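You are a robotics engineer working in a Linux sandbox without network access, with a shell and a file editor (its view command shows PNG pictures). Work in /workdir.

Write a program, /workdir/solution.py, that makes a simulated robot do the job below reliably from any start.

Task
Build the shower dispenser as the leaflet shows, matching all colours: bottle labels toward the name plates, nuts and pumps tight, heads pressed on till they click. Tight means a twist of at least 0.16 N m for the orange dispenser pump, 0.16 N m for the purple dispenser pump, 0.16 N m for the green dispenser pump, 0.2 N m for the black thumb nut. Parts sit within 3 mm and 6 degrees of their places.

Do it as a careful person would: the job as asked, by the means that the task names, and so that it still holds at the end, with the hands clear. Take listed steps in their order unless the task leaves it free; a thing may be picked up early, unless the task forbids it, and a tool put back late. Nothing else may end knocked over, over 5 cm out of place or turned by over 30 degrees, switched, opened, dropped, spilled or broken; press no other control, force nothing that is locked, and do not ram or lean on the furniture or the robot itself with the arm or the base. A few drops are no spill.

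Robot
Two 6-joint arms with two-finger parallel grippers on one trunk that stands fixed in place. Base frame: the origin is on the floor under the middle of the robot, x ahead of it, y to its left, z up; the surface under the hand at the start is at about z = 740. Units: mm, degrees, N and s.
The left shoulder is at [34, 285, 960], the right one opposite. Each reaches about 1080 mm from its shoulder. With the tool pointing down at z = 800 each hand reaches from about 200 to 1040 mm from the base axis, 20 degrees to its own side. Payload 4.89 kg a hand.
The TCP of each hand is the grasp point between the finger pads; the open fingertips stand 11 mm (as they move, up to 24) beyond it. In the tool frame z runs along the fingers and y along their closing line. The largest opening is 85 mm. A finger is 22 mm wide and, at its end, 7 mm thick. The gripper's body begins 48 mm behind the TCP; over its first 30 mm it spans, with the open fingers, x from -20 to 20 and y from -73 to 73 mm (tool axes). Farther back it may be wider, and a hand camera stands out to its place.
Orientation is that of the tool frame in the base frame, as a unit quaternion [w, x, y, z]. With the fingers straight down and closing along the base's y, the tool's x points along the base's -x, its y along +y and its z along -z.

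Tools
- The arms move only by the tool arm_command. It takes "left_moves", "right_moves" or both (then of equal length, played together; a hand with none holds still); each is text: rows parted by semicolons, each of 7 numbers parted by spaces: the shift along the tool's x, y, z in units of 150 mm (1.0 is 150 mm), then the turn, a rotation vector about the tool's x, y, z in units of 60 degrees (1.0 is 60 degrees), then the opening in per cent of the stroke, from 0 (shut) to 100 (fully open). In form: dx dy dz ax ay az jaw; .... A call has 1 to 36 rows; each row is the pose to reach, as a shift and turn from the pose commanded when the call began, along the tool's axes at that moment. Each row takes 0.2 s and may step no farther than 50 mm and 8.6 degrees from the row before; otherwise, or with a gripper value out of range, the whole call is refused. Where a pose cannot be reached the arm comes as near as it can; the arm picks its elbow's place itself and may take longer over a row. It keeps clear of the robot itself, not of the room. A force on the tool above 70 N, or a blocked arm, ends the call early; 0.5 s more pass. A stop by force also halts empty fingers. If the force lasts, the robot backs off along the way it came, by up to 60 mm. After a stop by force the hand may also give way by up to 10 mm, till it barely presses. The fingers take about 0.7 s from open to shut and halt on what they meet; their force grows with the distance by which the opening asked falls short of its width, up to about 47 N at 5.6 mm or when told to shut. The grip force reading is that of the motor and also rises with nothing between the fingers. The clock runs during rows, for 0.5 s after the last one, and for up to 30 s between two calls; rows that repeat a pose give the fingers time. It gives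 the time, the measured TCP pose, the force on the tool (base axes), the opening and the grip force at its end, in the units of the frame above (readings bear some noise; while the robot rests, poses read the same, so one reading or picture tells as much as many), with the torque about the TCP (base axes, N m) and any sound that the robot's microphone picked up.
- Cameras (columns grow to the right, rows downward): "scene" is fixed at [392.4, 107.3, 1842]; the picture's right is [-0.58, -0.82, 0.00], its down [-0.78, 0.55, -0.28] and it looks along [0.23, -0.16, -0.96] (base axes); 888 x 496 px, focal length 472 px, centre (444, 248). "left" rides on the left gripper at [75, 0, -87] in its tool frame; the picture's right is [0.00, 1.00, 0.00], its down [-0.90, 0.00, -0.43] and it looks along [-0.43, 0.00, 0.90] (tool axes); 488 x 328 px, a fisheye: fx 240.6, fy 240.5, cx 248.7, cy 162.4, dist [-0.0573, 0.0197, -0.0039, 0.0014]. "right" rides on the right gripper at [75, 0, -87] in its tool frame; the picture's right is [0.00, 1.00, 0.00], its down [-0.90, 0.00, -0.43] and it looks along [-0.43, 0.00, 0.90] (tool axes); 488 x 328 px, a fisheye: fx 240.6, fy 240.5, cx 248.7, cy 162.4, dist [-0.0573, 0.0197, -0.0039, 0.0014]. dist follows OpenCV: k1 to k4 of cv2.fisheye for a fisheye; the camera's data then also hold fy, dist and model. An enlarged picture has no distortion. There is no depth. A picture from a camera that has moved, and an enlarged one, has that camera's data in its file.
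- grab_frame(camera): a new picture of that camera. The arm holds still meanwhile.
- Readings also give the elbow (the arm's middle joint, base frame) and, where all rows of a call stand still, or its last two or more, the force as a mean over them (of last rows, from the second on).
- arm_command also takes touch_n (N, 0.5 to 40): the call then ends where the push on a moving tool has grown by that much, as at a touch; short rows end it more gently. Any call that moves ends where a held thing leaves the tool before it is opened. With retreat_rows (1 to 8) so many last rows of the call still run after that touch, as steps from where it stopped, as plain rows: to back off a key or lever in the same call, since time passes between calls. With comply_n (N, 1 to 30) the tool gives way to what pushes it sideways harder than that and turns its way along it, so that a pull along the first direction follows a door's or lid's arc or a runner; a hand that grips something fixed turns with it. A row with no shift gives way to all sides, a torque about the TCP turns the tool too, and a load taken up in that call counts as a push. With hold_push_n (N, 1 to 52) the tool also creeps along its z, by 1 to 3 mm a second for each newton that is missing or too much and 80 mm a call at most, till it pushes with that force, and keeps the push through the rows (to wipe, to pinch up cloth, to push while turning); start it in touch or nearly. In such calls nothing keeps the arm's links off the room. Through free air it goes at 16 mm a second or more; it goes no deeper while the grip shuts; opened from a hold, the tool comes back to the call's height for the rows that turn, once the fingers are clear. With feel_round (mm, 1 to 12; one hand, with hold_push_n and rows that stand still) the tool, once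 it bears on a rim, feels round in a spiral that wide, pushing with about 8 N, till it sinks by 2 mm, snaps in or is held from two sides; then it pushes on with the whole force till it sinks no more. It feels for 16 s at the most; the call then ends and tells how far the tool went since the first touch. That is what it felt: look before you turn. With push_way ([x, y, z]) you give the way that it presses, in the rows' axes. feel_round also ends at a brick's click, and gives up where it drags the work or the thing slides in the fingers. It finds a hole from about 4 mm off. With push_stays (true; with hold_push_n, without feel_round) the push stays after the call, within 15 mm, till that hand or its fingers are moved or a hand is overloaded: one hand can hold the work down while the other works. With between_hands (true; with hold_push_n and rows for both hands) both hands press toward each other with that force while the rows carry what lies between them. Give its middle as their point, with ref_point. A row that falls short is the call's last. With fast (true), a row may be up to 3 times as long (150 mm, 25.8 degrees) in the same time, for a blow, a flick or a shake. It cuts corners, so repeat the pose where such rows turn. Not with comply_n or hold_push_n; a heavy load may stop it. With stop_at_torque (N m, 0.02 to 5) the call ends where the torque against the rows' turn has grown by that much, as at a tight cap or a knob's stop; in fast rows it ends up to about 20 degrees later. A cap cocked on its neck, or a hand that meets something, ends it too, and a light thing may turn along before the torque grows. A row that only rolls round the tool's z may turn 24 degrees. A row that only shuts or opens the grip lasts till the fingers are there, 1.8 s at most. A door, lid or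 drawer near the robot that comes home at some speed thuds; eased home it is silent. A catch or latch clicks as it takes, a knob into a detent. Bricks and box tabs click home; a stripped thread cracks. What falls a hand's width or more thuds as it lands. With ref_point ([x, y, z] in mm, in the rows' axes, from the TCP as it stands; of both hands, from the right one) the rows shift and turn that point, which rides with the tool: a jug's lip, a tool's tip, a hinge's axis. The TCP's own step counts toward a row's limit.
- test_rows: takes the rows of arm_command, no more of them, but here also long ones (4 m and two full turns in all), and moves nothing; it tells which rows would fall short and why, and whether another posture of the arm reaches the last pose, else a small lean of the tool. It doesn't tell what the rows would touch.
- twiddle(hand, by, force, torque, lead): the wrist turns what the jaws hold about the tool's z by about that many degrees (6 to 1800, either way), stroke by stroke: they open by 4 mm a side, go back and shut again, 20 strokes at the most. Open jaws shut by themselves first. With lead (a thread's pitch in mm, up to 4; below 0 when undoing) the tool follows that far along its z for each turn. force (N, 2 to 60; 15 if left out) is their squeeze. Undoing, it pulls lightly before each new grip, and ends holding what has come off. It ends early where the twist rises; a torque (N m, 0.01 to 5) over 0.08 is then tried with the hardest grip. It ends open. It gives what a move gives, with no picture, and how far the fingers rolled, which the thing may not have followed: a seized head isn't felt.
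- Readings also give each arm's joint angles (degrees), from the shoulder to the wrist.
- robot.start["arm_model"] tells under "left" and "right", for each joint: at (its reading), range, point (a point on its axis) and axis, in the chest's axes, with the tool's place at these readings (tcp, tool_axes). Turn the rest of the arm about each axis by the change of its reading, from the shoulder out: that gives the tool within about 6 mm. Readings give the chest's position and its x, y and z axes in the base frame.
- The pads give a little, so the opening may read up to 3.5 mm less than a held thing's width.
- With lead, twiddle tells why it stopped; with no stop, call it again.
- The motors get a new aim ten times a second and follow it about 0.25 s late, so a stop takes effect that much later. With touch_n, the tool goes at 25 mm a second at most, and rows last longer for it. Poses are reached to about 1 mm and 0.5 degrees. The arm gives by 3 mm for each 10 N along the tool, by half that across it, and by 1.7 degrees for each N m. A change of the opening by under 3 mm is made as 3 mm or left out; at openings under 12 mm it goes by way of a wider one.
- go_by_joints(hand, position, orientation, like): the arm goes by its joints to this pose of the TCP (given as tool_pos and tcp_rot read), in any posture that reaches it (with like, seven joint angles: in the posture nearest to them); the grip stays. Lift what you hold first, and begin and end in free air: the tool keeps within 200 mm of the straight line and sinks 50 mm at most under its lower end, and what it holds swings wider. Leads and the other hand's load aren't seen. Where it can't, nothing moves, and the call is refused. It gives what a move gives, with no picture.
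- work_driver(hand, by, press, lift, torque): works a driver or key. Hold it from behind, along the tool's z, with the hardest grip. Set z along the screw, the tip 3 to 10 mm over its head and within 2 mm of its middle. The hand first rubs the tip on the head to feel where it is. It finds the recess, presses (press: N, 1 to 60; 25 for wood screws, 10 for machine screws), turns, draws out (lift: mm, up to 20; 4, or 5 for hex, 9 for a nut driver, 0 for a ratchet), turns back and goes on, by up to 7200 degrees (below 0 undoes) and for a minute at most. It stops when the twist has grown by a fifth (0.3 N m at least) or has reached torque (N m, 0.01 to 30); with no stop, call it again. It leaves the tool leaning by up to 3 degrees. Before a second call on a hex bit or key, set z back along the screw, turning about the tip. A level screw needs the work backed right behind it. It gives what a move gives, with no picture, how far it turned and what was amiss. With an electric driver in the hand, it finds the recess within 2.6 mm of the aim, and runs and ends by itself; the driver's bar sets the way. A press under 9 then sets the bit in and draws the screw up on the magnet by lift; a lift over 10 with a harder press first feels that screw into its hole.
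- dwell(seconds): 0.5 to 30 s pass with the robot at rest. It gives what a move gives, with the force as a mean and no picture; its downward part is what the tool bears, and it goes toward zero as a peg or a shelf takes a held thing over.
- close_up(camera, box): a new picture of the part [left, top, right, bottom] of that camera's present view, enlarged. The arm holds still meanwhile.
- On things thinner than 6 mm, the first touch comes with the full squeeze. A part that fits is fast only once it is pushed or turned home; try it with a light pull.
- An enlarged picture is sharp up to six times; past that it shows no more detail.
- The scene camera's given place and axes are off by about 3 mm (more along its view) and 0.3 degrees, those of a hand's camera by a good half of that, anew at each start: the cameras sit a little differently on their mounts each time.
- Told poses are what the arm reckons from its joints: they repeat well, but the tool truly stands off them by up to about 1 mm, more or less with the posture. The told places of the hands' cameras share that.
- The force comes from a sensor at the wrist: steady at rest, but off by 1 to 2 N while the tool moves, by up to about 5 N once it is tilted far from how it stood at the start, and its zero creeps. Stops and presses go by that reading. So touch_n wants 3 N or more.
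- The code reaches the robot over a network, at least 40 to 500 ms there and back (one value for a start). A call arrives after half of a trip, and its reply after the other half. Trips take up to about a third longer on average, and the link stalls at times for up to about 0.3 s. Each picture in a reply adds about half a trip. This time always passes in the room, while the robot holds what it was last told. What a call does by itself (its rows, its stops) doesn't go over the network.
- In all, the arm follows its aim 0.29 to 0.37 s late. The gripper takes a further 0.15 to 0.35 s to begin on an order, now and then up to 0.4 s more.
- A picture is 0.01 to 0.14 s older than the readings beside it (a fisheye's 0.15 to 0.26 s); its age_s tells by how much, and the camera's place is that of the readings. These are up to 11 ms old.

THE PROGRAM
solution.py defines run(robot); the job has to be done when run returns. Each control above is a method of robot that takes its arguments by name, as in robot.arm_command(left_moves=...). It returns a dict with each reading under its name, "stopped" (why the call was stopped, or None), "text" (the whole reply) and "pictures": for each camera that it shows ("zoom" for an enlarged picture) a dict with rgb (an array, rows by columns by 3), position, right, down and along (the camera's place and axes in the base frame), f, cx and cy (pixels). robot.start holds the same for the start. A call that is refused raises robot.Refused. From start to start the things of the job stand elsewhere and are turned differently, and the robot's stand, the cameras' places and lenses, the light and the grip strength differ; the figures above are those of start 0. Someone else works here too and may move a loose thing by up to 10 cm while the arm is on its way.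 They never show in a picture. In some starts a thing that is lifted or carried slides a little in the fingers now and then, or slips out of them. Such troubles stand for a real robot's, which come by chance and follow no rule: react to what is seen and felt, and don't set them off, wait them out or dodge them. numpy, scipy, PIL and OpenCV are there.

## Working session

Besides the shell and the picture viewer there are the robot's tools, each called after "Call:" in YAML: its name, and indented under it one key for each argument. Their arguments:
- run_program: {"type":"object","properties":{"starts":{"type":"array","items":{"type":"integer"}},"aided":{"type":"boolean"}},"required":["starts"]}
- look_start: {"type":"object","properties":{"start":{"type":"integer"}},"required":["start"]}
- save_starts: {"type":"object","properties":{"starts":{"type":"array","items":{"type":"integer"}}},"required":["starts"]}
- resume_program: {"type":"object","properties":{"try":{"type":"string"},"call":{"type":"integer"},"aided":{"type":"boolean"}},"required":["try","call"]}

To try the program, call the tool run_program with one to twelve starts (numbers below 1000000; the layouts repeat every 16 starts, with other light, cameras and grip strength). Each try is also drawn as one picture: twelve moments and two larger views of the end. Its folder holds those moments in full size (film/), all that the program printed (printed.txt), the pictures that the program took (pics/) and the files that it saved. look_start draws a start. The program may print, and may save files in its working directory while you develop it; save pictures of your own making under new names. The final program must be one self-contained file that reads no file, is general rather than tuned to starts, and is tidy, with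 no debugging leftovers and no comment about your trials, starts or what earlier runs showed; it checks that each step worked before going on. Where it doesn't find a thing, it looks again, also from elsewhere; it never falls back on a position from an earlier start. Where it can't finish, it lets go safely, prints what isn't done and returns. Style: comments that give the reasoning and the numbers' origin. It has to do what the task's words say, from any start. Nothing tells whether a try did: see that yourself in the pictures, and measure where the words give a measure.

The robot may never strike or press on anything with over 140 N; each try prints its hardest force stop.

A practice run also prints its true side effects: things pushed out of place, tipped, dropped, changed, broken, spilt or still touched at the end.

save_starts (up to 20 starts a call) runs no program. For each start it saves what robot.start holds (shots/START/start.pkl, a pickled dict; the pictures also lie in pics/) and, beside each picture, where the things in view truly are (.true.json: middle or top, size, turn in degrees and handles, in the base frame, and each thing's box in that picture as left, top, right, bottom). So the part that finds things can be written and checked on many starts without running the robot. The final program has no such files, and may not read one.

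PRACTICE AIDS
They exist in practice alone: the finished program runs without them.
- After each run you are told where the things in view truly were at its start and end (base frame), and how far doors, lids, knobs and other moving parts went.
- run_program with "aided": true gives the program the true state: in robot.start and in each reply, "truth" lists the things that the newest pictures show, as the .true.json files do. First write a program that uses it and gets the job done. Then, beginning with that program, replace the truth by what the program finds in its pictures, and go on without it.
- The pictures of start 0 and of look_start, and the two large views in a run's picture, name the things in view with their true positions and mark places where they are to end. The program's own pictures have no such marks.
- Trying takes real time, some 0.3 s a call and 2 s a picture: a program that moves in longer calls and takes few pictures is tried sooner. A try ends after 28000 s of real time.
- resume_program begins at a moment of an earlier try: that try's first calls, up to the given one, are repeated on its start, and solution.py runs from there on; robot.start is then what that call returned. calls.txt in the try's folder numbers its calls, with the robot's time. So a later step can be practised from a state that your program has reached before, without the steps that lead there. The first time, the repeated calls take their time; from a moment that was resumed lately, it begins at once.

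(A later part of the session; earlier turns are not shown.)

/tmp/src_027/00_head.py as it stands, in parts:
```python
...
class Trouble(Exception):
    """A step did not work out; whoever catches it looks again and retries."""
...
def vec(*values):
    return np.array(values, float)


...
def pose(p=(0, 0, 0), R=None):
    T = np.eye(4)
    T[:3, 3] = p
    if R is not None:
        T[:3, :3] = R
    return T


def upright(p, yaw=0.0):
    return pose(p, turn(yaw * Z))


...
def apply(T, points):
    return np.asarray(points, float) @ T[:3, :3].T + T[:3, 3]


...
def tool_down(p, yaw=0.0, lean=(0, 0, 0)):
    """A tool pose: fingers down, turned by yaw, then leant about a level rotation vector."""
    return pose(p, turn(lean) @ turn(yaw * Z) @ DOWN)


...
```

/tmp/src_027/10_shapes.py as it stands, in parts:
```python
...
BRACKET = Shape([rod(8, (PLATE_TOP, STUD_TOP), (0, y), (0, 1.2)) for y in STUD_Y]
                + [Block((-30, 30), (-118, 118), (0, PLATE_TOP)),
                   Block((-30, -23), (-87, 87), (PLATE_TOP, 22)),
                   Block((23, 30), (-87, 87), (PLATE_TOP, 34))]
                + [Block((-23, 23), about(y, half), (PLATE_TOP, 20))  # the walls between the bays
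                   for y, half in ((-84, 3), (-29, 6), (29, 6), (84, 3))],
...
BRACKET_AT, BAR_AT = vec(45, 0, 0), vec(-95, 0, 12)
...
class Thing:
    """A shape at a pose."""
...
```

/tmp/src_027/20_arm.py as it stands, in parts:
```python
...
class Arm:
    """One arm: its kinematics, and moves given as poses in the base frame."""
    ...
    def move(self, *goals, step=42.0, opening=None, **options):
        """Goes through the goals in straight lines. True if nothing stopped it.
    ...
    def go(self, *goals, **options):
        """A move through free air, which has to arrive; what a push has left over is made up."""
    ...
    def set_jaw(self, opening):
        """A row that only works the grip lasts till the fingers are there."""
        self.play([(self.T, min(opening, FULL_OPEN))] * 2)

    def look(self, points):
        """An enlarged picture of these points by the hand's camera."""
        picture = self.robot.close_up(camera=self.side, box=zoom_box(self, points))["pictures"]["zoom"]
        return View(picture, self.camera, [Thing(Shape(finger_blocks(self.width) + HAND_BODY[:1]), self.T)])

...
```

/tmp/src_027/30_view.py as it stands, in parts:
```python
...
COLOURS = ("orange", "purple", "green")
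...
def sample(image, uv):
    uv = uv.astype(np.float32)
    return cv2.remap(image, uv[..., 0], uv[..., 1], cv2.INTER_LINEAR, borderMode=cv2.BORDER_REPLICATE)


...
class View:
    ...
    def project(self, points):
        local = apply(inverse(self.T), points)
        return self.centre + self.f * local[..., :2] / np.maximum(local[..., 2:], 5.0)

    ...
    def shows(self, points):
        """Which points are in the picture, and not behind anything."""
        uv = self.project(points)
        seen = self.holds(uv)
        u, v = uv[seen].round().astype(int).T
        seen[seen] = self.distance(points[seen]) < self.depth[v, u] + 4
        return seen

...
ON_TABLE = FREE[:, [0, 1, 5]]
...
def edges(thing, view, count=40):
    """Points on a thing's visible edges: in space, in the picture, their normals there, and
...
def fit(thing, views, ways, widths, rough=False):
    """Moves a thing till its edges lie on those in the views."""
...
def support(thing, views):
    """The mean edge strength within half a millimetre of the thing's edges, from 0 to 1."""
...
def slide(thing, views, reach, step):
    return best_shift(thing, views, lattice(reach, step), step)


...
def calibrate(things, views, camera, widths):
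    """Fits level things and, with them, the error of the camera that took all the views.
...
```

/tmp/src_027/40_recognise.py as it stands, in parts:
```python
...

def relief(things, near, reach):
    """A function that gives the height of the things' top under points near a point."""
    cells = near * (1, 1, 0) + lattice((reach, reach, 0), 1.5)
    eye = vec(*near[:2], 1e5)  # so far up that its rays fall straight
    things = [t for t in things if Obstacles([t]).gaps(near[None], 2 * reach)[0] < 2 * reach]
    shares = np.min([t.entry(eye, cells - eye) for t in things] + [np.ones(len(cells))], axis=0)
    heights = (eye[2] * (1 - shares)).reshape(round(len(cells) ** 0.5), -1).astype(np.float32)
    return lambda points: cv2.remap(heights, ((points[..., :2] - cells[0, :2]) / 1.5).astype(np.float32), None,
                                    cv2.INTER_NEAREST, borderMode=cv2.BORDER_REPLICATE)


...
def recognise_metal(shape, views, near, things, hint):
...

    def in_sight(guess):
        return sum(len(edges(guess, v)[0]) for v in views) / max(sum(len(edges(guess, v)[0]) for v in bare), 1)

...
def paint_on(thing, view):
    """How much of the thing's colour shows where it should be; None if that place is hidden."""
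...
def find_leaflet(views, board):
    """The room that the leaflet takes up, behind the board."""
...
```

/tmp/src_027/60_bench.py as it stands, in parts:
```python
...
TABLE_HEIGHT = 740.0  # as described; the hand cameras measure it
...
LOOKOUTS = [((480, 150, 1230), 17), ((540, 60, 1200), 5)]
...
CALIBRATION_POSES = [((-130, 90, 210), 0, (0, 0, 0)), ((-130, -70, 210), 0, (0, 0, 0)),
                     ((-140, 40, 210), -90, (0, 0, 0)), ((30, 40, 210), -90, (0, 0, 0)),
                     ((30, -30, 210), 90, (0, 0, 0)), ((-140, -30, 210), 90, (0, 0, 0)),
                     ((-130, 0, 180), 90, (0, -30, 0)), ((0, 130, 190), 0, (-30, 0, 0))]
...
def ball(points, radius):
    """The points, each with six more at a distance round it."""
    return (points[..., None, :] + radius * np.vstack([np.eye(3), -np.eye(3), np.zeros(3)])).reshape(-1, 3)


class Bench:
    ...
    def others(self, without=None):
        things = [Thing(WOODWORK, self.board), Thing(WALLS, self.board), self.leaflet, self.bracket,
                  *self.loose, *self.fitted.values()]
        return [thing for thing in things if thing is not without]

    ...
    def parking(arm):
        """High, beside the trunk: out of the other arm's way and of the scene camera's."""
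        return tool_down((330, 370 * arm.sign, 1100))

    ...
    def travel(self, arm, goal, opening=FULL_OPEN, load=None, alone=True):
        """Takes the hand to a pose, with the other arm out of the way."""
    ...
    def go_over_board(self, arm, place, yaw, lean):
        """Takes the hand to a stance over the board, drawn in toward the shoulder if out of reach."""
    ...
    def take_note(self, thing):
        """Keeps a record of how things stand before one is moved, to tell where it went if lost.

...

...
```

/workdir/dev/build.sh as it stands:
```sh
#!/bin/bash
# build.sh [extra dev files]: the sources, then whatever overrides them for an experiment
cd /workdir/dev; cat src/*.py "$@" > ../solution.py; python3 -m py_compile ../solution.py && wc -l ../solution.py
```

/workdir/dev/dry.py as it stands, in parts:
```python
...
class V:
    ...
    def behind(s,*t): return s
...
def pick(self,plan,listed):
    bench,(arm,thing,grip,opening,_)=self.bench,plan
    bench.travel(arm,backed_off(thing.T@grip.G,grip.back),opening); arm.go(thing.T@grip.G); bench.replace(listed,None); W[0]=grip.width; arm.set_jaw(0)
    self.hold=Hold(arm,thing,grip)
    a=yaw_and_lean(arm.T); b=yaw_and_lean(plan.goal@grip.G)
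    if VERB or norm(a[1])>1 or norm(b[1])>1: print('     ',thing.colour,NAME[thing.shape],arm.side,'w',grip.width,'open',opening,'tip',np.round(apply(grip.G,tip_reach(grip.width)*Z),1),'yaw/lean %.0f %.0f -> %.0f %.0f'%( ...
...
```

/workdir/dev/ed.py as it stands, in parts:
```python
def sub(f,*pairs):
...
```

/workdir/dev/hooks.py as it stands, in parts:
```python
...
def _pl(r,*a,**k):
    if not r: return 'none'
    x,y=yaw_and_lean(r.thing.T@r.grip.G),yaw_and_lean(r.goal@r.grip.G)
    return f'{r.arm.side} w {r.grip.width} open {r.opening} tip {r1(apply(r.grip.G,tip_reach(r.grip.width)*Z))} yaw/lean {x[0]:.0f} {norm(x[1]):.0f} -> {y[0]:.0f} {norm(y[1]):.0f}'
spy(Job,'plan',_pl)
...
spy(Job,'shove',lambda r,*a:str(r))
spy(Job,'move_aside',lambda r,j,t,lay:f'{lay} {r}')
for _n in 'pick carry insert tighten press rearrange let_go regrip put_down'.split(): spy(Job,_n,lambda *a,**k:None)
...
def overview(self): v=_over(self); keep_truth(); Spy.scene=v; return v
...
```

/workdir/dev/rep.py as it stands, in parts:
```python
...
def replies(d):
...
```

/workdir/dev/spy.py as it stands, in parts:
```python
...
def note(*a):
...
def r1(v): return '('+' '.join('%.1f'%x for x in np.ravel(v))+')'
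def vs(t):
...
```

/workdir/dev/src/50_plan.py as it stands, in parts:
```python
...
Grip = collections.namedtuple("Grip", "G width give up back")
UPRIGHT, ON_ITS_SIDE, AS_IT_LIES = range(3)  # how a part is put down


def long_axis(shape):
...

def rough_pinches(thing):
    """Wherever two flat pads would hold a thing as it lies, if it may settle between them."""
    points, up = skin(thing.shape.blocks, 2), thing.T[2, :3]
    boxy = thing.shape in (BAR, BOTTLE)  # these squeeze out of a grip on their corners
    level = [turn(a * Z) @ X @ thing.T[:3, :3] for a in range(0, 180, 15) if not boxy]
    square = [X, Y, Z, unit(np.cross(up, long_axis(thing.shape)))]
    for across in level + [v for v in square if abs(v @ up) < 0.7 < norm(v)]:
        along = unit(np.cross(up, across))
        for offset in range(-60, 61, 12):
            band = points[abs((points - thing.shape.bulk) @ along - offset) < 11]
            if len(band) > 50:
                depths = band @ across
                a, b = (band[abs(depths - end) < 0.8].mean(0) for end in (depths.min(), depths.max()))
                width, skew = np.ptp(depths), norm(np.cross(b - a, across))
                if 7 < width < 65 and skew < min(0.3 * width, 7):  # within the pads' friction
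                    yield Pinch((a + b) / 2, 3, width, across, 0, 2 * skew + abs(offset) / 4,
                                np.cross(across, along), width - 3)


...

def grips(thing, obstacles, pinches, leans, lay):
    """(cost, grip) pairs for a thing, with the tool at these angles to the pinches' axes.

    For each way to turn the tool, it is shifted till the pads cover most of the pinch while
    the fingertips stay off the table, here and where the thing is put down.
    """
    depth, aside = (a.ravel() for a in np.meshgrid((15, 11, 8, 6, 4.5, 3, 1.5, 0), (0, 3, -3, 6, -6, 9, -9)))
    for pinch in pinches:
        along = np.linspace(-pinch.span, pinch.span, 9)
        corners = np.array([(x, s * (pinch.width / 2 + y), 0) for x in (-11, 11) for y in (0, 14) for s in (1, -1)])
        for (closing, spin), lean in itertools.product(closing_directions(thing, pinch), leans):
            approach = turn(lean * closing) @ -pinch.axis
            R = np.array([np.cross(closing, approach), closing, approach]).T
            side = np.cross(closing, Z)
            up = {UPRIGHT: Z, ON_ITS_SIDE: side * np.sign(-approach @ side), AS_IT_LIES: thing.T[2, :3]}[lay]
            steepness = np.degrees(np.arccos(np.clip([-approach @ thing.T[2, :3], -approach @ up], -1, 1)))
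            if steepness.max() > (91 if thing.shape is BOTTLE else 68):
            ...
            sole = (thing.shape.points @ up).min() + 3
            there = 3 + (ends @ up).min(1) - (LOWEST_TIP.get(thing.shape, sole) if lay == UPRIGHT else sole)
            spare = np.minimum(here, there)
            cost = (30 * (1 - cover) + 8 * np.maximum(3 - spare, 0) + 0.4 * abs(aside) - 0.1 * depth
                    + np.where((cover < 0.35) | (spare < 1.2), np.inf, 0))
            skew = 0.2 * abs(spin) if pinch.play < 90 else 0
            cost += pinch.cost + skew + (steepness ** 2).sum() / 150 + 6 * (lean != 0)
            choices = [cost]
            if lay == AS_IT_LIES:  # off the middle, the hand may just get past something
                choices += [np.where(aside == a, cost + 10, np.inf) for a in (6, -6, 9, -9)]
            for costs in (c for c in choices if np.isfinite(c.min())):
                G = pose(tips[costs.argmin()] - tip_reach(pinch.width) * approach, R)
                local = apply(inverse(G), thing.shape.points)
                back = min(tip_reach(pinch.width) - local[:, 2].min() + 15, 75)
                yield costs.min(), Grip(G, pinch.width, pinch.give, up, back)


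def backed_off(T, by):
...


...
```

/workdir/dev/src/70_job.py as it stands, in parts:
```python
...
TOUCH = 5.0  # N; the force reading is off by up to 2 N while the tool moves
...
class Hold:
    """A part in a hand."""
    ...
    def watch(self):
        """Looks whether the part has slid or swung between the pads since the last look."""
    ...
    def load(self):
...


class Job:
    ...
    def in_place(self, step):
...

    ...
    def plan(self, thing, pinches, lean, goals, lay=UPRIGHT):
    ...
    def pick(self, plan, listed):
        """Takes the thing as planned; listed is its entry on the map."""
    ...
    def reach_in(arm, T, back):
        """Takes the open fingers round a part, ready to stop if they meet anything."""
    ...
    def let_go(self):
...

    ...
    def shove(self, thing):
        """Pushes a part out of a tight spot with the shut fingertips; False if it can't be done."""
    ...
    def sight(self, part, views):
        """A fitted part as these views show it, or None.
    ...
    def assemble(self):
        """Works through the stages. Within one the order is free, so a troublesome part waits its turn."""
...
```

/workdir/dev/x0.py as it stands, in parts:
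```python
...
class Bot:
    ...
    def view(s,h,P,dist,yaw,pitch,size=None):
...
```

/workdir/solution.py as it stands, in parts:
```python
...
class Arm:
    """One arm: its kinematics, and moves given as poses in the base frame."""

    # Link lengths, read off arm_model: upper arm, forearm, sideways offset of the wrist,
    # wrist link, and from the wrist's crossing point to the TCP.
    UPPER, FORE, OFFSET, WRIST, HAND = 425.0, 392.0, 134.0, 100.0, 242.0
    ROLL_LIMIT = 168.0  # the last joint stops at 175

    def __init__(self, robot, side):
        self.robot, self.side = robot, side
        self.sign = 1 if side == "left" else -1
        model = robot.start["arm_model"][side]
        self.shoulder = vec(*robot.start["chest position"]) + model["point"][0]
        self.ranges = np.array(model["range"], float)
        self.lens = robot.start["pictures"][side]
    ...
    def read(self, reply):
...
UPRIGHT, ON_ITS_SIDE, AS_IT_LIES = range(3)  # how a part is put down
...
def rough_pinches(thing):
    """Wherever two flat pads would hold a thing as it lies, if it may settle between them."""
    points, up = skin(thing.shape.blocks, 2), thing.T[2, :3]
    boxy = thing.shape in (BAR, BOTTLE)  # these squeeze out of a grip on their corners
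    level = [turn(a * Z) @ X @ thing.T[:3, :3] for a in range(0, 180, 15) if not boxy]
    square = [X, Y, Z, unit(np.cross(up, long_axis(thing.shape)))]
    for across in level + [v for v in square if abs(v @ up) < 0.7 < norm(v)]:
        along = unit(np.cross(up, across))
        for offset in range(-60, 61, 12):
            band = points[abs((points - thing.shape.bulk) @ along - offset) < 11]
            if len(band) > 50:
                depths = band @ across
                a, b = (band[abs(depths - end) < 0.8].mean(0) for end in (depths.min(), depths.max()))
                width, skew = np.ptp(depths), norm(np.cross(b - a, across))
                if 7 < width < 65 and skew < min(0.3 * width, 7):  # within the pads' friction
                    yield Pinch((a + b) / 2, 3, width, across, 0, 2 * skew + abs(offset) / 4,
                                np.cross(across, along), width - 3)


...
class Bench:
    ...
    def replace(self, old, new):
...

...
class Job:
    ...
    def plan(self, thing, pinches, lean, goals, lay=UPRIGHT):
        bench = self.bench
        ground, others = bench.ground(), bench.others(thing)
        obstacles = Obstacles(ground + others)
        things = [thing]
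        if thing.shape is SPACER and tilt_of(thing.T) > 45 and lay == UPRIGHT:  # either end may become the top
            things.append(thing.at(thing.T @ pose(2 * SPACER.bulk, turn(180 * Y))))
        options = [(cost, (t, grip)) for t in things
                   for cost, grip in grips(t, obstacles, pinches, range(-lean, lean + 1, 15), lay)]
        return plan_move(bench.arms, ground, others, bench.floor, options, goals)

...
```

```bash
cd /workdir/dev; mkdir -p /tmp/vA /tmp/vB; python3 - <<'E'
s=open('/workdir/solution.py').read()
a=s.replace("for a in range(0, 180, 15) if not boxy]","for a in range(0, 180, 5) if not boxy]").replace("range(-lean, lean + 1, 15), lay)","range(-lean, lean + 1, 5 if lay == AS_IT_LIES else 15), lay)")
assert a!=s
open('/tmp/vA/solution.py','w').write(a)
open('/tmp/vB/solution.py','w').write(a.replace("ROLL_LIMIT = 168.0","ROLL_LIMIT = 172.5"))
E
L=0,1,2,3,4,8,13,14,20,21,26,30,33,37,47
(RACK=1 SOL=/tmp/vA timeout 570 python3 mc.py HEAD $L > /tmp/mc_h.txt 2>&1 &) ; RACK=1 SOL=/tmp/vB timeout 570 python3 mc.py HEAD $L > /tmp/mc_n.txt 2>&1; sleep 3; cat /tmp/mc_h.txt /tmp/mc_n.txt
```

```text
HEAD ok   0 bx 735 rel [ 152. -255.   10.] tilt 90 axis -97: rough(w19 l10 d0) up(w35 l30 d0) 29s
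HEAD ok   1 bx 635 rel [  94. -228.    9.] tilt 180 axis 48: rough-drawn(w21 l45 d45) side(w21 l60 d0) up(w21 l30 d0) 59s
HEAD FAIL   2 bx 735 rel [ 136. -345.   10.] tilt 90 axis 20: 19s
HEAD FAIL   3 bx 735 rel [ 110. -282.   10.] tilt 0 axis 0: 30s
HEAD FAIL   4 bx 635 rel [ 105. -213.   10.] tilt 90 axis 63: 39s
HEAD ok   8 bx 635 rel [ 104. -231.    9.] tilt 180 axis 134: rough-drawn(w19 l55 d60) side(w21 l45 d0) up(w21 l47 d0) 50s
HEAD FAIL  13 bx 585 rel [ 119. -244.   10.] tilt 90 axis 58: 44s
HEAD FAIL  14 bx 585 rel [ 120. -221.   10.] tilt 90 axis -102: 47s
HEAD FAIL  20 bx 585 rel [  89. -203.   10.] tilt 0 axis 0: 30s
HEAD FAIL  21 bx 685 rel [ 130. -347.   10.] tilt 90 axis 40: 16s
HEAD FAIL  26 bx 735 rel [ 120. -249.    9.] tilt 180 axis 61: 27s
HEAD FAIL  30 bx 635 rel [ 117. -354.   10.] tilt 90 axis 39: 11s
HEAD FAIL  33 bx 585 rel [ 131. -213.   10.] tilt 90 axis -164: 37s
HEAD ok  37 bx 585 rel [ 112. -288.   10.] tilt 90 axis 102: rough-drawn(w21 l55 d75) up(w35 l60 d0) 32s
HEAD FAIL  47 bx 635 rel [ 100. -342.    9.] tilt 180 axis -51: 17s
HEAD {'ok rough up': 1, 'ok rough-drawn side up': 2, 'FAIL ': 11, 'ok rough-drawn up': 1}
HEAD ok   0 bx 735 rel [ 152. -255.   10.] tilt 90 axis -97: rough(w19 l10 d0) up(w35 l30 d0) 30s
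HEAD ok   1 bx 635 rel [  94. -228.    9.] tilt 180 axis 48: rough-drawn(w21 l45 d45) side(w21 l60 d0) up(w21 l30 d0) 62s
HEAD FAIL   2 bx 735 rel [ 136. -345.   10.] tilt 90 axis 20: 19s
HEAD FAIL   3 bx 735 rel [ 110. -282.   10.] tilt 0 axis 0: 30s
HEAD FAIL   4 bx 635 rel [ 105. -213.   10.] tilt 90 axis 63: 39s
HEAD ok   8 bx 635 rel [ 104. -231.    9.] tilt 180 axis 134: rough-drawn(w19 l55 d60) side(w21 l45 d0) up(w21 l47 d0) 51s
HEAD FAIL  13 bx 585 rel [ 119. -244.   10.] tilt 90 axis 58: 44s
HEAD FAIL  14 bx 585 rel [ 120. -221.   10.] tilt 90 axis -102: 49s
HEAD FAIL  20 bx 585 rel [  89. -203.   10.] tilt 0 axis 0: 31s
HEAD FAIL  21 bx 685 rel [ 130. -347.   10.] tilt 90 axis 40: 16s
HEAD FAIL  26 bx 735 rel [ 120. -249.    9.] tilt 180 axis 61: 28s
HEAD FAIL  30 bx 635 rel [ 117. -354.   10.] tilt 90 axis 39: 11s
HEAD FAIL  33 bx 585 rel [ 131. -213.   10.] tilt 90 axis -164: 38s
HEAD ok  37 bx 585 rel [ 112. -288.   10.] tilt 90 axis 102: rough-drawn(w20 l50 d75) up(w35 l30 d0) 34s
HEAD FAIL  47 bx 635 rel [ 100. -342.    9.] tilt 180 axis -51: 18s
HEAD {'ok rough up': 1, 'ok rough-drawn side up': 2, 'FAIL ': 11, 'ok rough-drawn up': 1}
```

```bash
cd /workdir/dev; cat > /tmp/e.py <<'E'
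from ed import *
sub('50_plan.py','''def rough_pinches(thing):
    """Wherever two flat pads would hold a thing as it lies, if it may settle between them."""
''','''def rough_pinches(thing, step):
    """Wherever two flat pads would hold a thing as it lies, if it may settle between them."""
''','''for a in range(0, 180, 15) if not boxy]''','''for a in range(0, 180, step) if not boxy]''',
'''UPRIGHT, ON_ITS_SIDE, AS_IT_LIES = range(3)  # how a part is put down
''','''UPRIGHT, ON_ITS_SIDE, AS_IT_LIES = range(3)  # how a part is put down
COARSE, FINE = 15, 5  # degrees between the grips that are tried; the fine search is slow
''',
'''def grips(thing, obstacles, pinches, leans, lay):
    """(cost, grip) pairs for a thing, with the tool at these angles to the pinches' axes.
''','''def grips(thing, obstacles, pinches, most_lean, lay, step):
    """(cost, grip) pairs for a thing, with the tool at up to some angle to the pinches' axes.
''',
'''    for pinch in pinches:
        along = np.linspace''','''    leans = range(-most_lean, most_lean + 1, step)
    for pinch in pinches:
        along = np.linspace''',
'''            if lay == AS_IT_LIES:  # off the middle''','''            if step == FINE:  # off the middle''')
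sub('40_recognise.py','''def relief(things''','''def in_sight(thing, views):
    """The share of a thing's edges that other things leave in sight."""
    counts = [[len(edges(thing, v)[0]) for v in (view, view.bare())] for view in views]
    seen, all_of_them = np.sum(counts, axis=0)
    return seen / max(all_of_them, 1)


def relief(things''')
print(open('src/40_recognise.py').read().count('in_sight'))
E
git diff --stat 2>/dev/null; grep -n "behind(\[\])" src/*.py
```

```text
src/40_recognise.py:104:    step, bare, obstacles = 4.0 if shape is BAR else 2.5, [view.behind([]) for view in views], Obstacles(things)
src/60_bench.py:201:        scene = self.overview().behind([])
src/60_bench.py:208:                views.append(arm.look(table).behind([]))
src/60_bench.py:231:            views.append(arm.look(apply(self.board, corners)).behind([]))
src/70_job.py:70:        views = [self.arm.look(ball(thing.middle, thing.shape.radius + 14)).behind([])]
```

```bash
cd /workdir/dev; python3 - <<'E'
s=open('/tmp/e.py').read()
s=s[:s.index("sub('40_recognise.py'")]
s+='''
sub('70_job.py',"def plan(self, thing, pinches, lean, goals, lay=UPRIGHT):","def plan(self, thing, pinches, lean, goals, lay=UPRIGHT, step=COARSE):",
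"""        options = [(cost, (t, grip)) for t in things
                   for cost, grip in grips(t, obstacles, pinches, range(-lean, lean + 1, 15), lay)]
""","""        options = [(cost, (t, grip)) for t in things for cost, grip in grips(t, obstacles, pinches, lean, lay, step)]
""",
"def move_aside(self, thing, lay):","def move_aside(self, thing, lay, step=COARSE):",
"(rough_pinches(thing), 60)","(rough_pinches(thing, step), 60)",
"plan = self.plan(thing, pinches, lean, goals, lay)","plan = self.plan(thing, pinches, lean, goals, lay, step)",
"""        if not (any(self.move_aside(thing, lay) for lay in (*lays, AS_IT_LIES)) or self.shove(thing)):
""","""        if not (any(self.move_aside(thing, lay) for lay in (*lays, AS_IT_LIES))
                or self.shove(thing) or self.move_aside(thing, AS_IT_LIES, FINE)):
""")
cut('70_job.py',"    def pick(self, plan, listed):","    @staticmethod\\n    def reach_in",\'\'\'    def pick(self, plan, listed):
        """Takes the thing as planned; listed is its entry on the map."""
        bench, (arm, thing, grip, opening, _, draw) = self.bench, plan
        back = max(grip.back, draw)
        bench.take_note(listed)
        bench.travel(arm, backed_off(thing.T @ grip.G, back), opening)
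        # A last look, unless the rack hides it: someone may have moved it while the arm was on its way.
        view = arm.look(ball(thing.middle, thing.shape.radius + 16)).behind(bench.others(listed))
        if not draw or view.shows(thing.points).mean() > 0.6:
            thing = fit(slide(thing, [view], (3, 3, 0), 0.6)[0], [view], ON_TABLE, (1.5, 1, 1, 0.8))
            painted = paint_on(thing, view) if thing.colour else None
            if support(thing, [view]) < 0.4 or (painted is not None and painted < 0.3):
                bench.replace(listed, None)
                raise Trouble("it is no longer there")
        self.reach_in(arm, thing.T @ grip.G, back)
        bench.replace(listed, None)
        arm.set_jaw(0)
        self.hold = Hold(arm, thing, grip)
        if not self.hold.firm:
            arm.mishaps.append(arm.T)
        if draw and not arm.move(backed_off(arm.T, draw), touch_n=2 * TOUCH):
            self.let_go()
            raise Trouble("it does not come out")
        self.hold.watch()

\'\'\')
'''
open('/tmp/e.py','w').write(s)
E
PYTHONPATH=. python3 /tmp/e.py; sed -i 's/^        options = \[(cost, (t, grip)) for t in things for cost/        options = [(cost, (t, grip)) for t in things\n                   for cost/' src/70_job.py; ./build.sh; awk 'length>116{print FILENAME": "FNR": "length}' src/*.py; sed -n '/^def grips/,/^def backed_off/p' src/50_plan.py
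sed -i 's/bench,(arm,thing,grip,opening,_)=self.bench,plan/bench,(arm,thing,grip,opening,_,draw)=self.bench,plan; draw and print("DRAW",draw)/' dry.py
sed -i "s/spy(Job,'move_aside',lambda r,j,t,lay:f'{lay} {r}')/spy(Job,'move_aside',lambda r,j,t,*a:f'{a} {r}')/; s/return f'{r.arm.side} w {r.grip.width} open/return f'{r.arm.side} draw {r.draw} w {r.grip.width:.1f} open/" hooks.py
(RACK=1 timeout 570 python3 mc.py HEAD 0 30 > /tmp/mc_h.txt 2>&1 &) ; timeout 570 python3 dry.py 0,1,2,7,8,10,15,13 > /tmp/mc_n.txt 2>&1; cat /tmp/mc_n.txt /tmp/mc_h.txt
```

```text
2411 ../solution.py
def grips(thing, obstacles, pinches, most_lean, lay, step):
    """(cost, grip) pairs for a thing, with the tool at up to some angle to the pinches' axes.

    For each way to turn the tool, it is shifted till the pads cover most of the pinch while
    the fingertips stay off the table, here and where the thing is put down.
    """
    depth, aside = (a.ravel() for a in np.meshgrid((15, 11, 8, 6, 4.5, 3, 1.5, 0), (0, 3, -3, 6, -6, 9, -9)))
    leans = range(-most_lean, most_lean + 1, step)
    for pinch in pinches:
        along = np.linspace(-pinch.span, pinch.span, 9)
        corners = np.array([(x, s * (pinch.width / 2 + y), 0) for x in (-11, 11) for y in (0, 14) for s in (1, -1)])
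        for (closing, spin), lean in itertools.product(closing_directions(thing, pinch), leans):
            approach = turn(lean * closing) @ -pinch.axis
            R = np.array([np.cross(closing, approach), closing, approach]).T
            side = np.cross(closing, Z)
            up = {UPRIGHT: Z, ON_ITS_SIDE: side * np.sign(-approach @ side), AS_IT_LIES: thing.T[2, :3]}[lay]
            steepness = np.degrees(np.arccos(np.clip([-approach @ thing.T[2, :3], -approach @ up], -1, 1)))
            if steepness.max() > (91 if thing.shape is BOTTLE else 68):
                continue
            tips = pinch.point + depth[:, None] * approach + aside[:, None] * R[:, 0]
            inside = np.minimum(depth[:, None] - along * (approach @ pinch.axis),
                                11 - abs(along * (R[:, 0] @ pinch.axis) - aside[:, None]))
            cover = ramp(inside, 0, 4).mean(1)
            ends = tips[:, None] + corners @ R.T
            here = obstacles.gaps(apply(thing.T, ends).reshape(-1, 3)).reshape(len(tips), -1).min(1)
            sole = (thing.shape.points @ up).min() + 3
            there = 3 + (ends @ up).min(1) - (LOWEST_TIP.get(thing.shape, sole) if lay == UPRIGHT else sole)
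            spare = np.minimum(here, there)
            cost = (30 * (1 - cover) + 8 * np.maximum(3 - spare, 0) + 0.4 * abs(aside) - 0.1 * depth
                    + np.where((cover < 0.35) | (spare < 1.2), np.inf, 0))
            skew = 0.2 * abs(spin) if pinch.play < 90 else 0
            cost += pinch.cost + skew + (steepness ** 2).sum() / 150 + 6 * (lean != 0)
            choices = [cost]
            if step == FINE:  # off the middle, the hand may just get past something
                choices += [np.where(aside == a, cost + 10, np.inf) for a in (6, -6, 9, -9)]
            for costs in (c for c in choices if np.isfinite(c.min())):
                G = pose(tips[costs.argmin()] - tip_reach(pinch.width) * approach, R)
                local = apply(inverse(G), thing.shape.points)
                back = min(tip_reach(pinch.width) - local[:, 2].min() + 15, 75)
                yield costs.min(), Grip(G, pinch.width, pinch.give, up, back)


def backed_off(T, by):
   (added hidden head)
start 0 [635. -90.]
      black nut left w 26 open 42 tip [-0.8  5.9  4.5] yaw/lean -116 55 -> -22 0 tilt 55->0
   done 14 clock 828 cpu 28
start 1 [635. -40.]
      orange head right w 35.3 open 51.3 tip [7.6 2.  7.3] yaw/lean 10 15 -> -15 15 tilt 0->0
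   done 14 clock 826 cpu 28
   (added hidden head)
start 2 [585. -40.]
   done 14 clock 820 cpu 30
start 7 [635.  10.]
      green head right w 35.3 open 51.3 tip [ 8.3 -4.3 10. ] yaw/lean -99 15 -> -15 15 tilt 0->0
   done 14 clock 813 cpu 30
start 8 [585. 110.]
      black nut right w 26 open 42 tip [ 0.  -4.3 13.4] yaw/lean 49 30 -> 90 60 tilt 90->0
      orange head right w 35.3 open 51.3 tip [6.6 2.  7.3] yaw/lean -10 15 -> 15 15 tilt 0->0
      purple head right w 21 open 37 tip [-7.   0.   6.7] yaw/lean -0 15 -> 180 15 tilt 0->0
   done 14 clock 850 cpu 33
start 10 [735. -40.]
      green bottle left w 44 open 60 tip [ 0.   3.9 63.5] yaw/lean -66 15 -> 90 15 tilt 0->0
      None spacer left w 15 open 31 tip [-3.8  1.  69.5] yaw/lean -15 15 -> -75 15 tilt 0->0
      black nut right w 26 open 42 tip [0.  0.  7.5] yaw/lean -41 17 -> -7 0 tilt 17->0
      green head right w 35.3 open 51.3 tip [7.1 3.7 9.4] yaw/lean 121 30 -> 150 60 tilt 0->90
      green head right w 35.3 open 51.3 tip [ 7.1  0.  10.8] yaw/lean -30 45 -> -90 45 tilt 90->0
   done 14 clock 919 cpu 23
start 15 [685.  60.]
      black nut left w 26 open 42 tip [0.  0.  7.5] yaw/lean -41 18 -> -7 0 tilt 18->0
      orange head right w 35.3 open 51.3 tip [ 8.3 -4.3 10. ] yaw/lean -83 15 -> -15 15 tilt 0->0
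      purple head left w 21 open 30 tip [-9.9 -2.7  6. ] yaw/lean -27 15 -> -165 15 tilt 0->0
   done 14 clock 844 cpu 26
start 13 [735. -40.]
      None spacer left w 15 open 31 tip [-3.8  1.  69.5] yaw/lean -15 15 -> -75 15 tilt 0->0
      green head right w 35.3 open 51.3 tip [ 6.3 -2.9 15. ] yaw/lean 49 15 -> 0 0 tilt 90->90
      green head right w 35.3 open 51.3 tip [ 6.1 -3.8 12.7] yaw/lean 0 30 -> 105 60 tilt 90->0
   done 14 clock 914 cpu 23
HEAD FAIL   2 bx 735 rel [ 136. -345.   10.] tilt 90 axis 20: 20s
HEAD FAIL   3 bx 735 rel [ 110. -282.   10.] tilt 0 axis 0: 30s
HEAD FAIL   4 bx 635 rel [ 105. -213.   10.] tilt 90 axis 63: 41s
```

```bash
cd /workdir/dev; cat /tmp/mc_h.txt | tail -3; cat resume.py; cat > /tmp/h211.py <<'E'

# ---- practice only: go on from the end of a try in which only the green head is missing ----
def _build(self):
    b=self.bench; b.colours=COLOURS
    b.board=upright((635,60,749)); b.bracket=Thing(BRACKET,b.board@pose(BRACKET_AT))
    for s in itertools.chain(*self.stages):
        if s.name!='green head': b.fitted[s.name]=self.in_place(s); self.done.add(s.name)
    views=[b.overview().behind([])]
    table = np.array([(x, y, TABLE_HEIGHT) for x in (400, 1100) for y in (-520, 520)])
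    for arm in b.arms:
        place,lean=LOOKOUTS[0]
        arm.go(tool_down(vec(1, arm.sign, 1) * place, 0, -lean * Y)); views.append(arm.look(table).behind([])); arm.go(b.parking(arm))
    b.leaflet=find_leaflet(views,b.board)
    for arm in b.arms:
        vs_=[]
        for st in CALIBRATION_POSES:
            b.go_over_board(arm,*st)
            corners = [(x, y, z) for x, z in ((-135, 20), (95, 0), (45, 125)) for y in (-140, 140)]
            vs_.append(arm.look(apply(b.board, corners)).behind([t for k,t in b.fitted.items() if k!='lock bar']))
        bar,=calibrate([b.fitted['lock bar']],vs_,arm.camera,(4,3,2,1.5,1.2,1,1))
        bare = apply(b.board, [(x, y, 0) for x in range(-60, -10, 5) for y in range(-120, 121, 10)])
        arm.camera.tint = np.median(np.vstack([sample(v.chroma, v.project(bare)[None])[0] for v in vs_]), axis=0)
        note('cal',vs(bar),r1(arm.camera.error[:3,3]))
    self.assemble()
Job.build=_build
LIMIT=3300
E
./build.sh spy.py hooks.py /tmp/h211.py
```

```text
HEAD FAIL  21 bx 685 rel [ 130. -347.   10.] tilt 90 axis 40: 17s
HEAD FAIL  26 bx 735 rel [ 120. -249.    9.] tilt 180 axis 61: 27s
HEAD {'ok rough up': 6, 'ok rough-drawn side up': 6, 'FAIL ': 8, 'ok rough-drawn up': 4, 'ok side up': 2, 'ok up': 2, 'ok rough-drawn': 1, 'ok side-drawn up': 1}
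# ---- resume harness: RESUME=(folder, call, step names) is set by a file before this one ----
def _resumed(robot):
    folder,n,names=RESUME; folder='/workdir/runs/'+folder
    job=unpickler(open(f'{folder}/state_{n}.pkl','rb'),robot,folder).load(); b=job.bench
    if b.notes and len(b.notes[0])==2: b.notes=[]
    for arm in b.arms: arm.read(robot.start); arm.robot=robot
    b.robot=robot; Spy.n=n
    job.stages=stages(b.colours)
    if names: job.stages=[[s for s in stage if s.name in names or s.name in job.done] for stage in job.stages]
    if 'prepare' in globals(): prepare(job)
    try: job.assemble()
    except Trouble as e: print(e)
    for arm in b.arms: b.park(arm)
    print('done',sorted(job.done))
_run=_resumed
2605 ../solution.py
```

Call:
resume_program:
  try: "027_start211"
  call: 621
  aided: true

```text
start 211: the program ran to its end; ended at 2042 s after 0 calls; force stops 0; side effects: none; picture: runs/028_start211/film.png
truly, at the start (base frame, mm): orange dispenser bottle middle [688.0, 261.0, 809.0], turned -11.0 degrees; purple dispenser bottle middle [722.0, 520.0, 762.0], turned 125.0 degrees; green dispenser bottle middle [784.0, 381.0, 809.0], turned 43.0 degrees; dispenser spacer tube middle [635.0, 370.0, 796.0], turned -90.0 degrees; dispenser spacer tube middle [635.0, 290.0, 796.0], turned -90.0 degrees; dispenser lock bar middle [540.0, 60.0, 765.0], turned -90.0 degrees; orange dispenser pump middle [745.0, -220.0, 809.0], turned -90.0 degrees; orange pump head middle [586.0, -279.0, 758.0], turned 139.0 degrees; purple dispenser pump middle [745.0, -286.0, 809.0], turned -90.0 degrees; purple pump head middle [474.0, 27.0, 758.0], turned 27.0 degrees; green dispenser pump middle [745.0, -154.0, 809.0], turned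 -90.0 degrees; green pump head middle [657.0, -371.0, 749.0], turned -136.0 degrees; black thumb nut middle [508.0, 394.0, 756.0], turned 82.0 degrees; black thumb nut middle [647.0, -186.0, 756.0], turned -1.0 degrees; dispenser parts board middle [635.0, 60.0, 782.0], turned -90.0 degrees; dispenser bracket middle [680.0, 60.0, 809.0], turned -90.0 degrees
truly, at the end (base frame, mm): orange dispenser bottle middle [680.0, 118.0, 814.0], turned -89.0 degrees; purple dispenser bottle middle [680.0, 60.0, 814.0], turned -89.0 degrees; green dispenser bottle middle [680.0, 2.0, 814.0], turned -88.0 degrees; dispenser spacer tube middle [680.0, 164.0, 801.0], turned -143.0 degrees; dispenser spacer tube middle [679.0, -44.0, 801.0], turned -142.0 degrees; dispenser lock bar middle [680.0, 60.0, 853.0], turned -90.0 degrees; orange dispenser pump middle [680.0, 118.0, 846.0], turned -50.0 degrees; orange pump head middle [672.0, 118.0, 898.0], turned -89.0 degrees; purple dispenser pump middle [680.0, 60.0, 846.0], turned -78.0 degrees; purple pump head middle [673.0, 60.0, 897.0], turned -91.0 degrees; green dispenser pump middle [680.0, 2.0, 846.0], turned -58.0 degrees; green pump head middle [774.0, -150.0, 758.0], turned 171.0 degrees; black thumb nut middle [680.0, 164.0, 864.0], turned 54.0 degrees; black thumb nut middle [680.0, -44.0, 864.0], turned -34.0 degrees
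Traceback (most recent call last):
  File "solution.py", line 1502, in __init__
    self.arms = [Arm(robot, "left"), Arm(robot, "right")]
                 ~~~^^^^^^^^^^^^^^^
  File "solution.py", line 371, in __init__
    self.lens = robot.start["pictures"][side]
                ~~~~~~~~~~~~~~~~~~~~~~~^^^^^^
KeyError: 'left'

clock 2041.9 calls 0
```

```bash
cd /workdir/dev; cat >> /tmp/h211.py <<'E'
_ai=Arm.__init__
def _ai2(self,robot,side):
    robot.start.setdefault('pictures',{})[side]=robot.grab_frame(camera=side)['pictures'][side]; _ai(self,robot,side)
Arm.__init__=_ai2
E
./build.sh spy.py hooks.py /tmp/h211.py
```

```text
2609 ../solution.py
```

Call:
resume_program:
  try: "027_start211"
  call: 621
  aided: true

```text
start 211: the program ran to its end; ended at 2360 s after 130 calls; force stops 0; side effects: none; picture: runs/029_start211/film.png
truly, at the start (base frame, mm): orange dispenser bottle middle [688.0, 261.0, 809.0], turned -11.0 degrees; purple dispenser bottle middle [722.0, 520.0, 762.0], turned 125.0 degrees; green dispenser bottle middle [784.0, 381.0, 809.0], turned 43.0 degrees; dispenser spacer tube middle [635.0, 370.0, 796.0], turned -90.0 degrees; dispenser spacer tube middle [635.0, 290.0, 796.0], turned -90.0 degrees; dispenser lock bar middle [540.0, 60.0, 765.0], turned -90.0 degrees; orange dispenser pump middle [745.0, -220.0, 809.0], turned -90.0 degrees; orange pump head middle [586.0, -279.0, 758.0], turned 139.0 degrees; purple dispenser pump middle [745.0, -286.0, 809.0], turned -90.0 degrees; purple pump head middle [474.0, 27.0, 758.0], turned 27.0 degrees; green dispenser pump middle [745.0, -154.0, 809.0], turned -90.0 degrees; green pump head middle [657.0, -371.0, 749.0], turned -136.0 degrees; black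 thumb nut middle [508.0, 394.0, 756.0], turned 82.0 degrees; black thumb nut middle [647.0, -186.0, 756.0], turned -1.0 degrees; dispenser parts board middle [635.0, 60.0, 782.0], turned -90.0 degrees; dispenser bracket middle [680.0, 60.0, 809.0], turned -90.0 degrees
truly, at the end (base frame, mm): orange dispenser bottle middle [680.0, 118.0, 814.0], turned -89.0 degrees; purple dispenser bottle middle [680.0, 60.0, 814.0], turned -89.0 degrees; green dispenser bottle middle [680.0, 3.0, 814.0], turned -89.0 degrees; dispenser spacer tube middle [680.0, 165.0, 801.0], turned -143.0 degrees; dispenser spacer tube middle [679.0, -44.0, 801.0], turned -142.0 degrees; dispenser lock bar middle [680.0, 60.0, 853.0], turned -90.0 degrees; orange dispenser pump middle [680.0, 118.0, 846.0], turned -50.0 degrees; orange pump head middle [673.0, 118.0, 898.0], turned -89.0 degrees; purple dispenser pump middle [680.0, 60.0, 846.0], turned -78.0 degrees; purple pump head middle [673.0, 60.0, 897.0], turned -90.0 degrees; green dispenser pump middle [680.0, 3.0, 846.0], turned -59.0 degrees; green pump head middle [673.0, 3.0, 897.0], turned -90.0 degrees; black thumb nut middle [680.0, 164.0, 864.0], turned 54.0 degrees; black thumb nut middle [680.0, -44.0, 864.0], turned -34.0 degrees
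The dispenser is built.
clock 2359.6 calls 130
```

```bash
cd /workdir/runs; cut -c1-190 029_start211/dev.txt | head -60; echo; awk '$1>=455 && $1<=545' 027_start211/calls.txt | awk '{printf "%s:%s:%s ",$1,$2,substr($4,1,3)}'; echo; python3 - <<'E'
import pickle,glob,collections
c=collections.Counter()
for d in sorted(glob.glob('026_*')+glob.glob('024_*')):
    f=open(d+'/replies.pkl','rb'); rows=[]
    while True:
        try: rows.append(pickle.load(f))
        except EOFError: break
    sn=[(n,k.get('hold_push_n'),r[('left' if 'left_moves' in k else 'right')+'_tool_pos'][2]) for n,name,k,r in rows if name=='arm_command' and isinstance(r,dict) and 'snap' in r['text']]
    print(d,sn)
E
```

```text
   9   2057 find_leaflet (231.1 -14.7 -9.0) 95
  26   2096 cal -bar (679.5 59.7 851.2) yaw -0.2 tilt 0.0 | err (-0.5 -0.3 -1.8) dyaw -0.2 ttilt 0 (-0.8 -1.2 -0.6)
  44   2139 cal -bar (679.8 60.2 852.4) yaw -0.1 tilt 0.0 | err (-0.2 0.2 -0.6) dyaw -0.1 ttilt 0 (-0.1 -0.1 4.7)
  44   2139 ===== green head
  56   2167   examine (144.8 -206.1 5.0) 25
  60   2177 recognise gre-head (774.4 -149.3 757.3) yaw 6.6 tilt 90.2 | err (0.4 0.7 -0.7) dyaw -74.4 ttilt 90 sup 0.63
  60   2177 survey loose 1 missing []
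  60   2177   truth green pump head 171.0 90 rel (139.0 -210.0 9.0)
  64   2186 recognise gre-head (774.4 -149.2 757.7) yaw 6.9 tilt 90.2 | err (0.4 0.8 -0.3) dyaw -74.1 ttilt 90 sup 0.63
  64   2186 measure right gre-head (774.4 -149.2 757.7) yaw 6.9 tilt 90.2 | err (0.4 0.8 -0.3) dyaw -74.1 ttilt 90 sup 0.63
  64   2186 plan none
  64   2186 plan none
  64   2186 move_aside (0,) False
  64   2186 plan none
  64   2186 move_aside (1,) False
  64   2186 plan right draw 60 w 20.3 open 36.31752949655797 tip (14.3 1.3 10.8) yaw/lean -0 15 -> 99 15 cpu 2.3
  73   2213 watch w 19.8  sup 0.62 gre-head (789.2 -150.1 815.2) yaw 6.5 tilt 90.7 | err (0.2 -0.1 0.2) dyaw -70.5 ttilt 89
  75   2220 watch w 19.8  sup 0.59 gre-head (626.2 -184.0 907.5) yaw 106.1 tilt 90.4 | err (0.2 -0.0 0.5) dyaw -68.9 ttilt 88
  78   2232    . arm_ r [623.2, -171.8, 778.3] F [-0.2, 0.0, -0.3] w 19.8 
  78   2232 lower 0.2
  80   2236 move_aside (2,) True cpu 3.1
  80   2236 ===== green head
  84   2244 recognise gre-head (624.9 -185.0 758.1) yaw 108.1 tilt 90.1 | err (-0.1 0.0 0.1) dyaw -73.9 ttilt 90 sup 0.59
  84   2244 measure right gre-head (624.9 -185.0 758.1) yaw 108.1 tilt 90.1 | err (-0.1 0.0 0.1) dyaw -73.9 ttilt 90 sup 0.59
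  84   2244 plan none
  84   2244 plan right draw 0 w 35.3 open 51.3 tip (7.1 0.0 10.8) yaw/lean 2 45 -> 104 45
  92   2264 watch w 35.7  sup 0.65 gre-head (624.8 -185.9 758.1) yaw 107.8 tilt 89.9 | err (-0.2 0.1 0.1) dyaw -72.2 ttilt 89
  94   2272 watch w 35.7  sup 0.65 gre-head (619.8 -192.9 908.3) yaw -149.8 tilt 0.2 | err (-0.2 0.1 0.3) dyaw 1.2 ttilt 1
  97   2284    . arm_ r [616.1, -175.6, 776.7] F [0.6, 1.0, -1.0] w 35.7 
  97   2284 lower 0.5
  99   2288 move_aside (0,) True
  99   2288 ===== green head
 103   2297 recognise gre-head (620.4 -192.1 759.0) yaw -151.4 tilt 0.3 | err (0.4 0.9 1.0) dyaw -0.4 ttilt 0 sup 0.63
 103   2297 measure right gre-head (620.5 -192.1 758.5) yaw -151.7 tilt 0.0 | err (0.5 0.9 0.5) dyaw -0.7 ttilt 0 sup 0.63
 103   2297 plan right draw 0 w 21.0 open 37 tip (0.0 0.0 3.5) yaw/lean 28 0 -> -0 0
 107   2305 measure_seat (679.6 2.4 887.0) yaw 180.0 vs nominal (-0.4 0.4 0.0) sup 0.63
 115   2323 watch w 20.9  sup 0.61 gre-head (620.6 -192.8 758.5) yaw -151.6 tilt 0.1 | err (0.6 0.2 -0.5) dyaw -0.6 ttilt 0
 117   2327 watch w 20.9  sup 0.70 gre-head (672.0 2.2 959.0) yaw 180.0 tilt 0.2 | err (-0.0 0.2 0.0) dyaw 0.0 ttilt 0
 120   2336    . arm_ r [679.9, 2.4, 920.8] F [0.7, -0.6, 0.1] w 20.9 
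 120   2336 lower 0.4
 121   2339   push [16] 0.0 z 918.6 F [-2.3 -2.  15.2] False
 122   2342    . arm_ r [680.3, 3.1, 914.3] F [-3.0, -2.3, 21.1] w 20.9 heard: snap
 122   2342   push (21, 26) 0.0 z 914.3 F [-3.  -2.3 21.1] True
 129   2354 inspect green head: high -0.0 turned -0.3 gre-head (672.8 2.8 896.5) yaw 179.7 tilt 0.0 | err (-0.2 -0.2 -0.5) dyaw -0.3 ttilt 0 sup 0.56 paint [0.97, 1.0]

455:1577.2:clo 456:1579.0:arm 457:1582.2:arm 458:1584.2:arm 459:1584.6:clo 460:1588.5:arm 461:1588.8:clo 462:1591.2:arm 463:1596.0:arm 464:1599.0:arm 465:1661.6:twi 466:1663.2:arm 467:1665.0:arm 468:1667.5:arm 469:1667.9:clo 470:1672.8:arm 471:1673.2:clo 472:1677.2:arm 473:1677.5:clo 474:1681.6:arm 475:1682.0:clo 476:1688.0:arm 477:1688.4:clo 478:1691.5:arm 479:1691.9:clo 480:1697.8:arm 481:1698.2:gra 482:1704.4:arm 483:1704.8:clo 484:1706.6:arm 485:1709.2:arm 486:1711.2:arm 487:1711.5:clo 488:1718.2:arm 489:1718.5:clo 490:1721.0:arm 491:1724.3:arm 492:1727.2:arm 493:1729.8:arm 494:1732.4:arm 495:1734.6:arm 496:1736.2:arm 497:1737.9:arm 498:1743.0:arm 499:1747.1:arm 500:1747.4:clo 501:1751.0:arm 502:1751.3:clo 503:1756.7:arm 504:1760.7:arm 505:1761.1:clo 506:1765.2:arm 507:1765.5:clo 508:1772.2:arm 509:1776.6:arm 510:1777.0:clo 511:1780.5:arm 512:1780.9:clo 513:1786.2:arm 514:1786.5:gra 515:1792.4:arm 516:1792.8:clo 517:1794.6:arm 518:1797.2:arm 519:1799.2:arm 520:1799.6:clo 521:1805.8:arm 522:1806.2:clo 523:1808.6:arm 524:1811.9:arm 525:1814.7:arm 526:1817.3:arm 527:1819.9:arm 528:1822.6:arm 529:1825.0:arm 530:1826.6:arm 531:1828.2:arm 532:1831.7:arm 533:1832.1:clo 534:1835.4:arm 535:1835.8:clo 536:1840.6:arm 537:1844.2:arm 538:1844.5:clo 539:1848.8:arm 540:1849.2:clo 541:1855.3:arm 542:1855.7:clo 543:1859.0:arm 544:1859.4:clo 545:1864.7:arm 
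024_start101 [(667, 21, 914.7), (701, 26, 916.1), (735, 26, 914.1)]
024_start102 [(471, 30, 929.3), (502, 21, 913.9), (533, 26, 915.1)]
024_start104 []
024_start105 [(449, 30, 929.1), (507, 30, 929.3), (539, 26, 914.0)]
024_start106 [(454, 21, 914.7), (494, 30, 929.3), (552, 30, 929.3)]
024_start107 []
024_start108 [(510, 30, 929.4), (542, 26, 913.9), (583, 38, 929.3)]
024_start109 [(421, 26, 914.5), (461, 30, 928.8), (560, 26, 914.0)]
024_start110 [(449, 21, 914.4), (483, 26, 914.9), (525, 30, 929.5)]
024_start111 [(447, None, 915.1), (488, 21, 920.0), (520, 26, 914.1)]
024_start112 [(478, 38, 929.2), (576, 30, 929.0), (608, 26, 915.5)]
024_start99 [(491, 26, 914.2), (527, 26, 914.2), (559, 26, 914.1)]
026_start101 [(497, 21, 915.2), (530, 26, 915.1), (570, 30, 928.9)]
026_start104 [(527, 26, 914.4), (569, 38, 928.7), (599, 26, 914.5)]
026_start107 [(500, 38, 929.8), (541, 30, 929.9), (578, 30, 929.8)]
026_start112 [(529, 38, 928.3), (594, 26, 914.3), (624, 21, 915.0)]
026_start113 [(539, 38, 929.6), (571, 26, 914.7), (604, 26, 915.1)]
026_start114 [(509, 30, 929.8), (543, 26, 915.4), (575, 21, 914.3)]
026_start118 [(500, 21, 914.6), (533, 26, 915.0), (565, 21, 914.9)]
026_start121 [(527, 26, 914.5), (585, 30, 929.7), (617, 26, 914.6)]
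026_start125 [(464, 21, 914.6), (496, 21, 914.7), (567, 21, 914.0)]
026_start126 [(610, 38, 929.3), (642, 26, 915.5), (677, 26, 914.8)]
026_start127 [(559, 26, 914.1), (590, 21, 920.4), (629, 30, 929.8)]
026_start99 [(483, 26, 914.2), (517, 26, 914.6), (550, 26, 914.6)]
```

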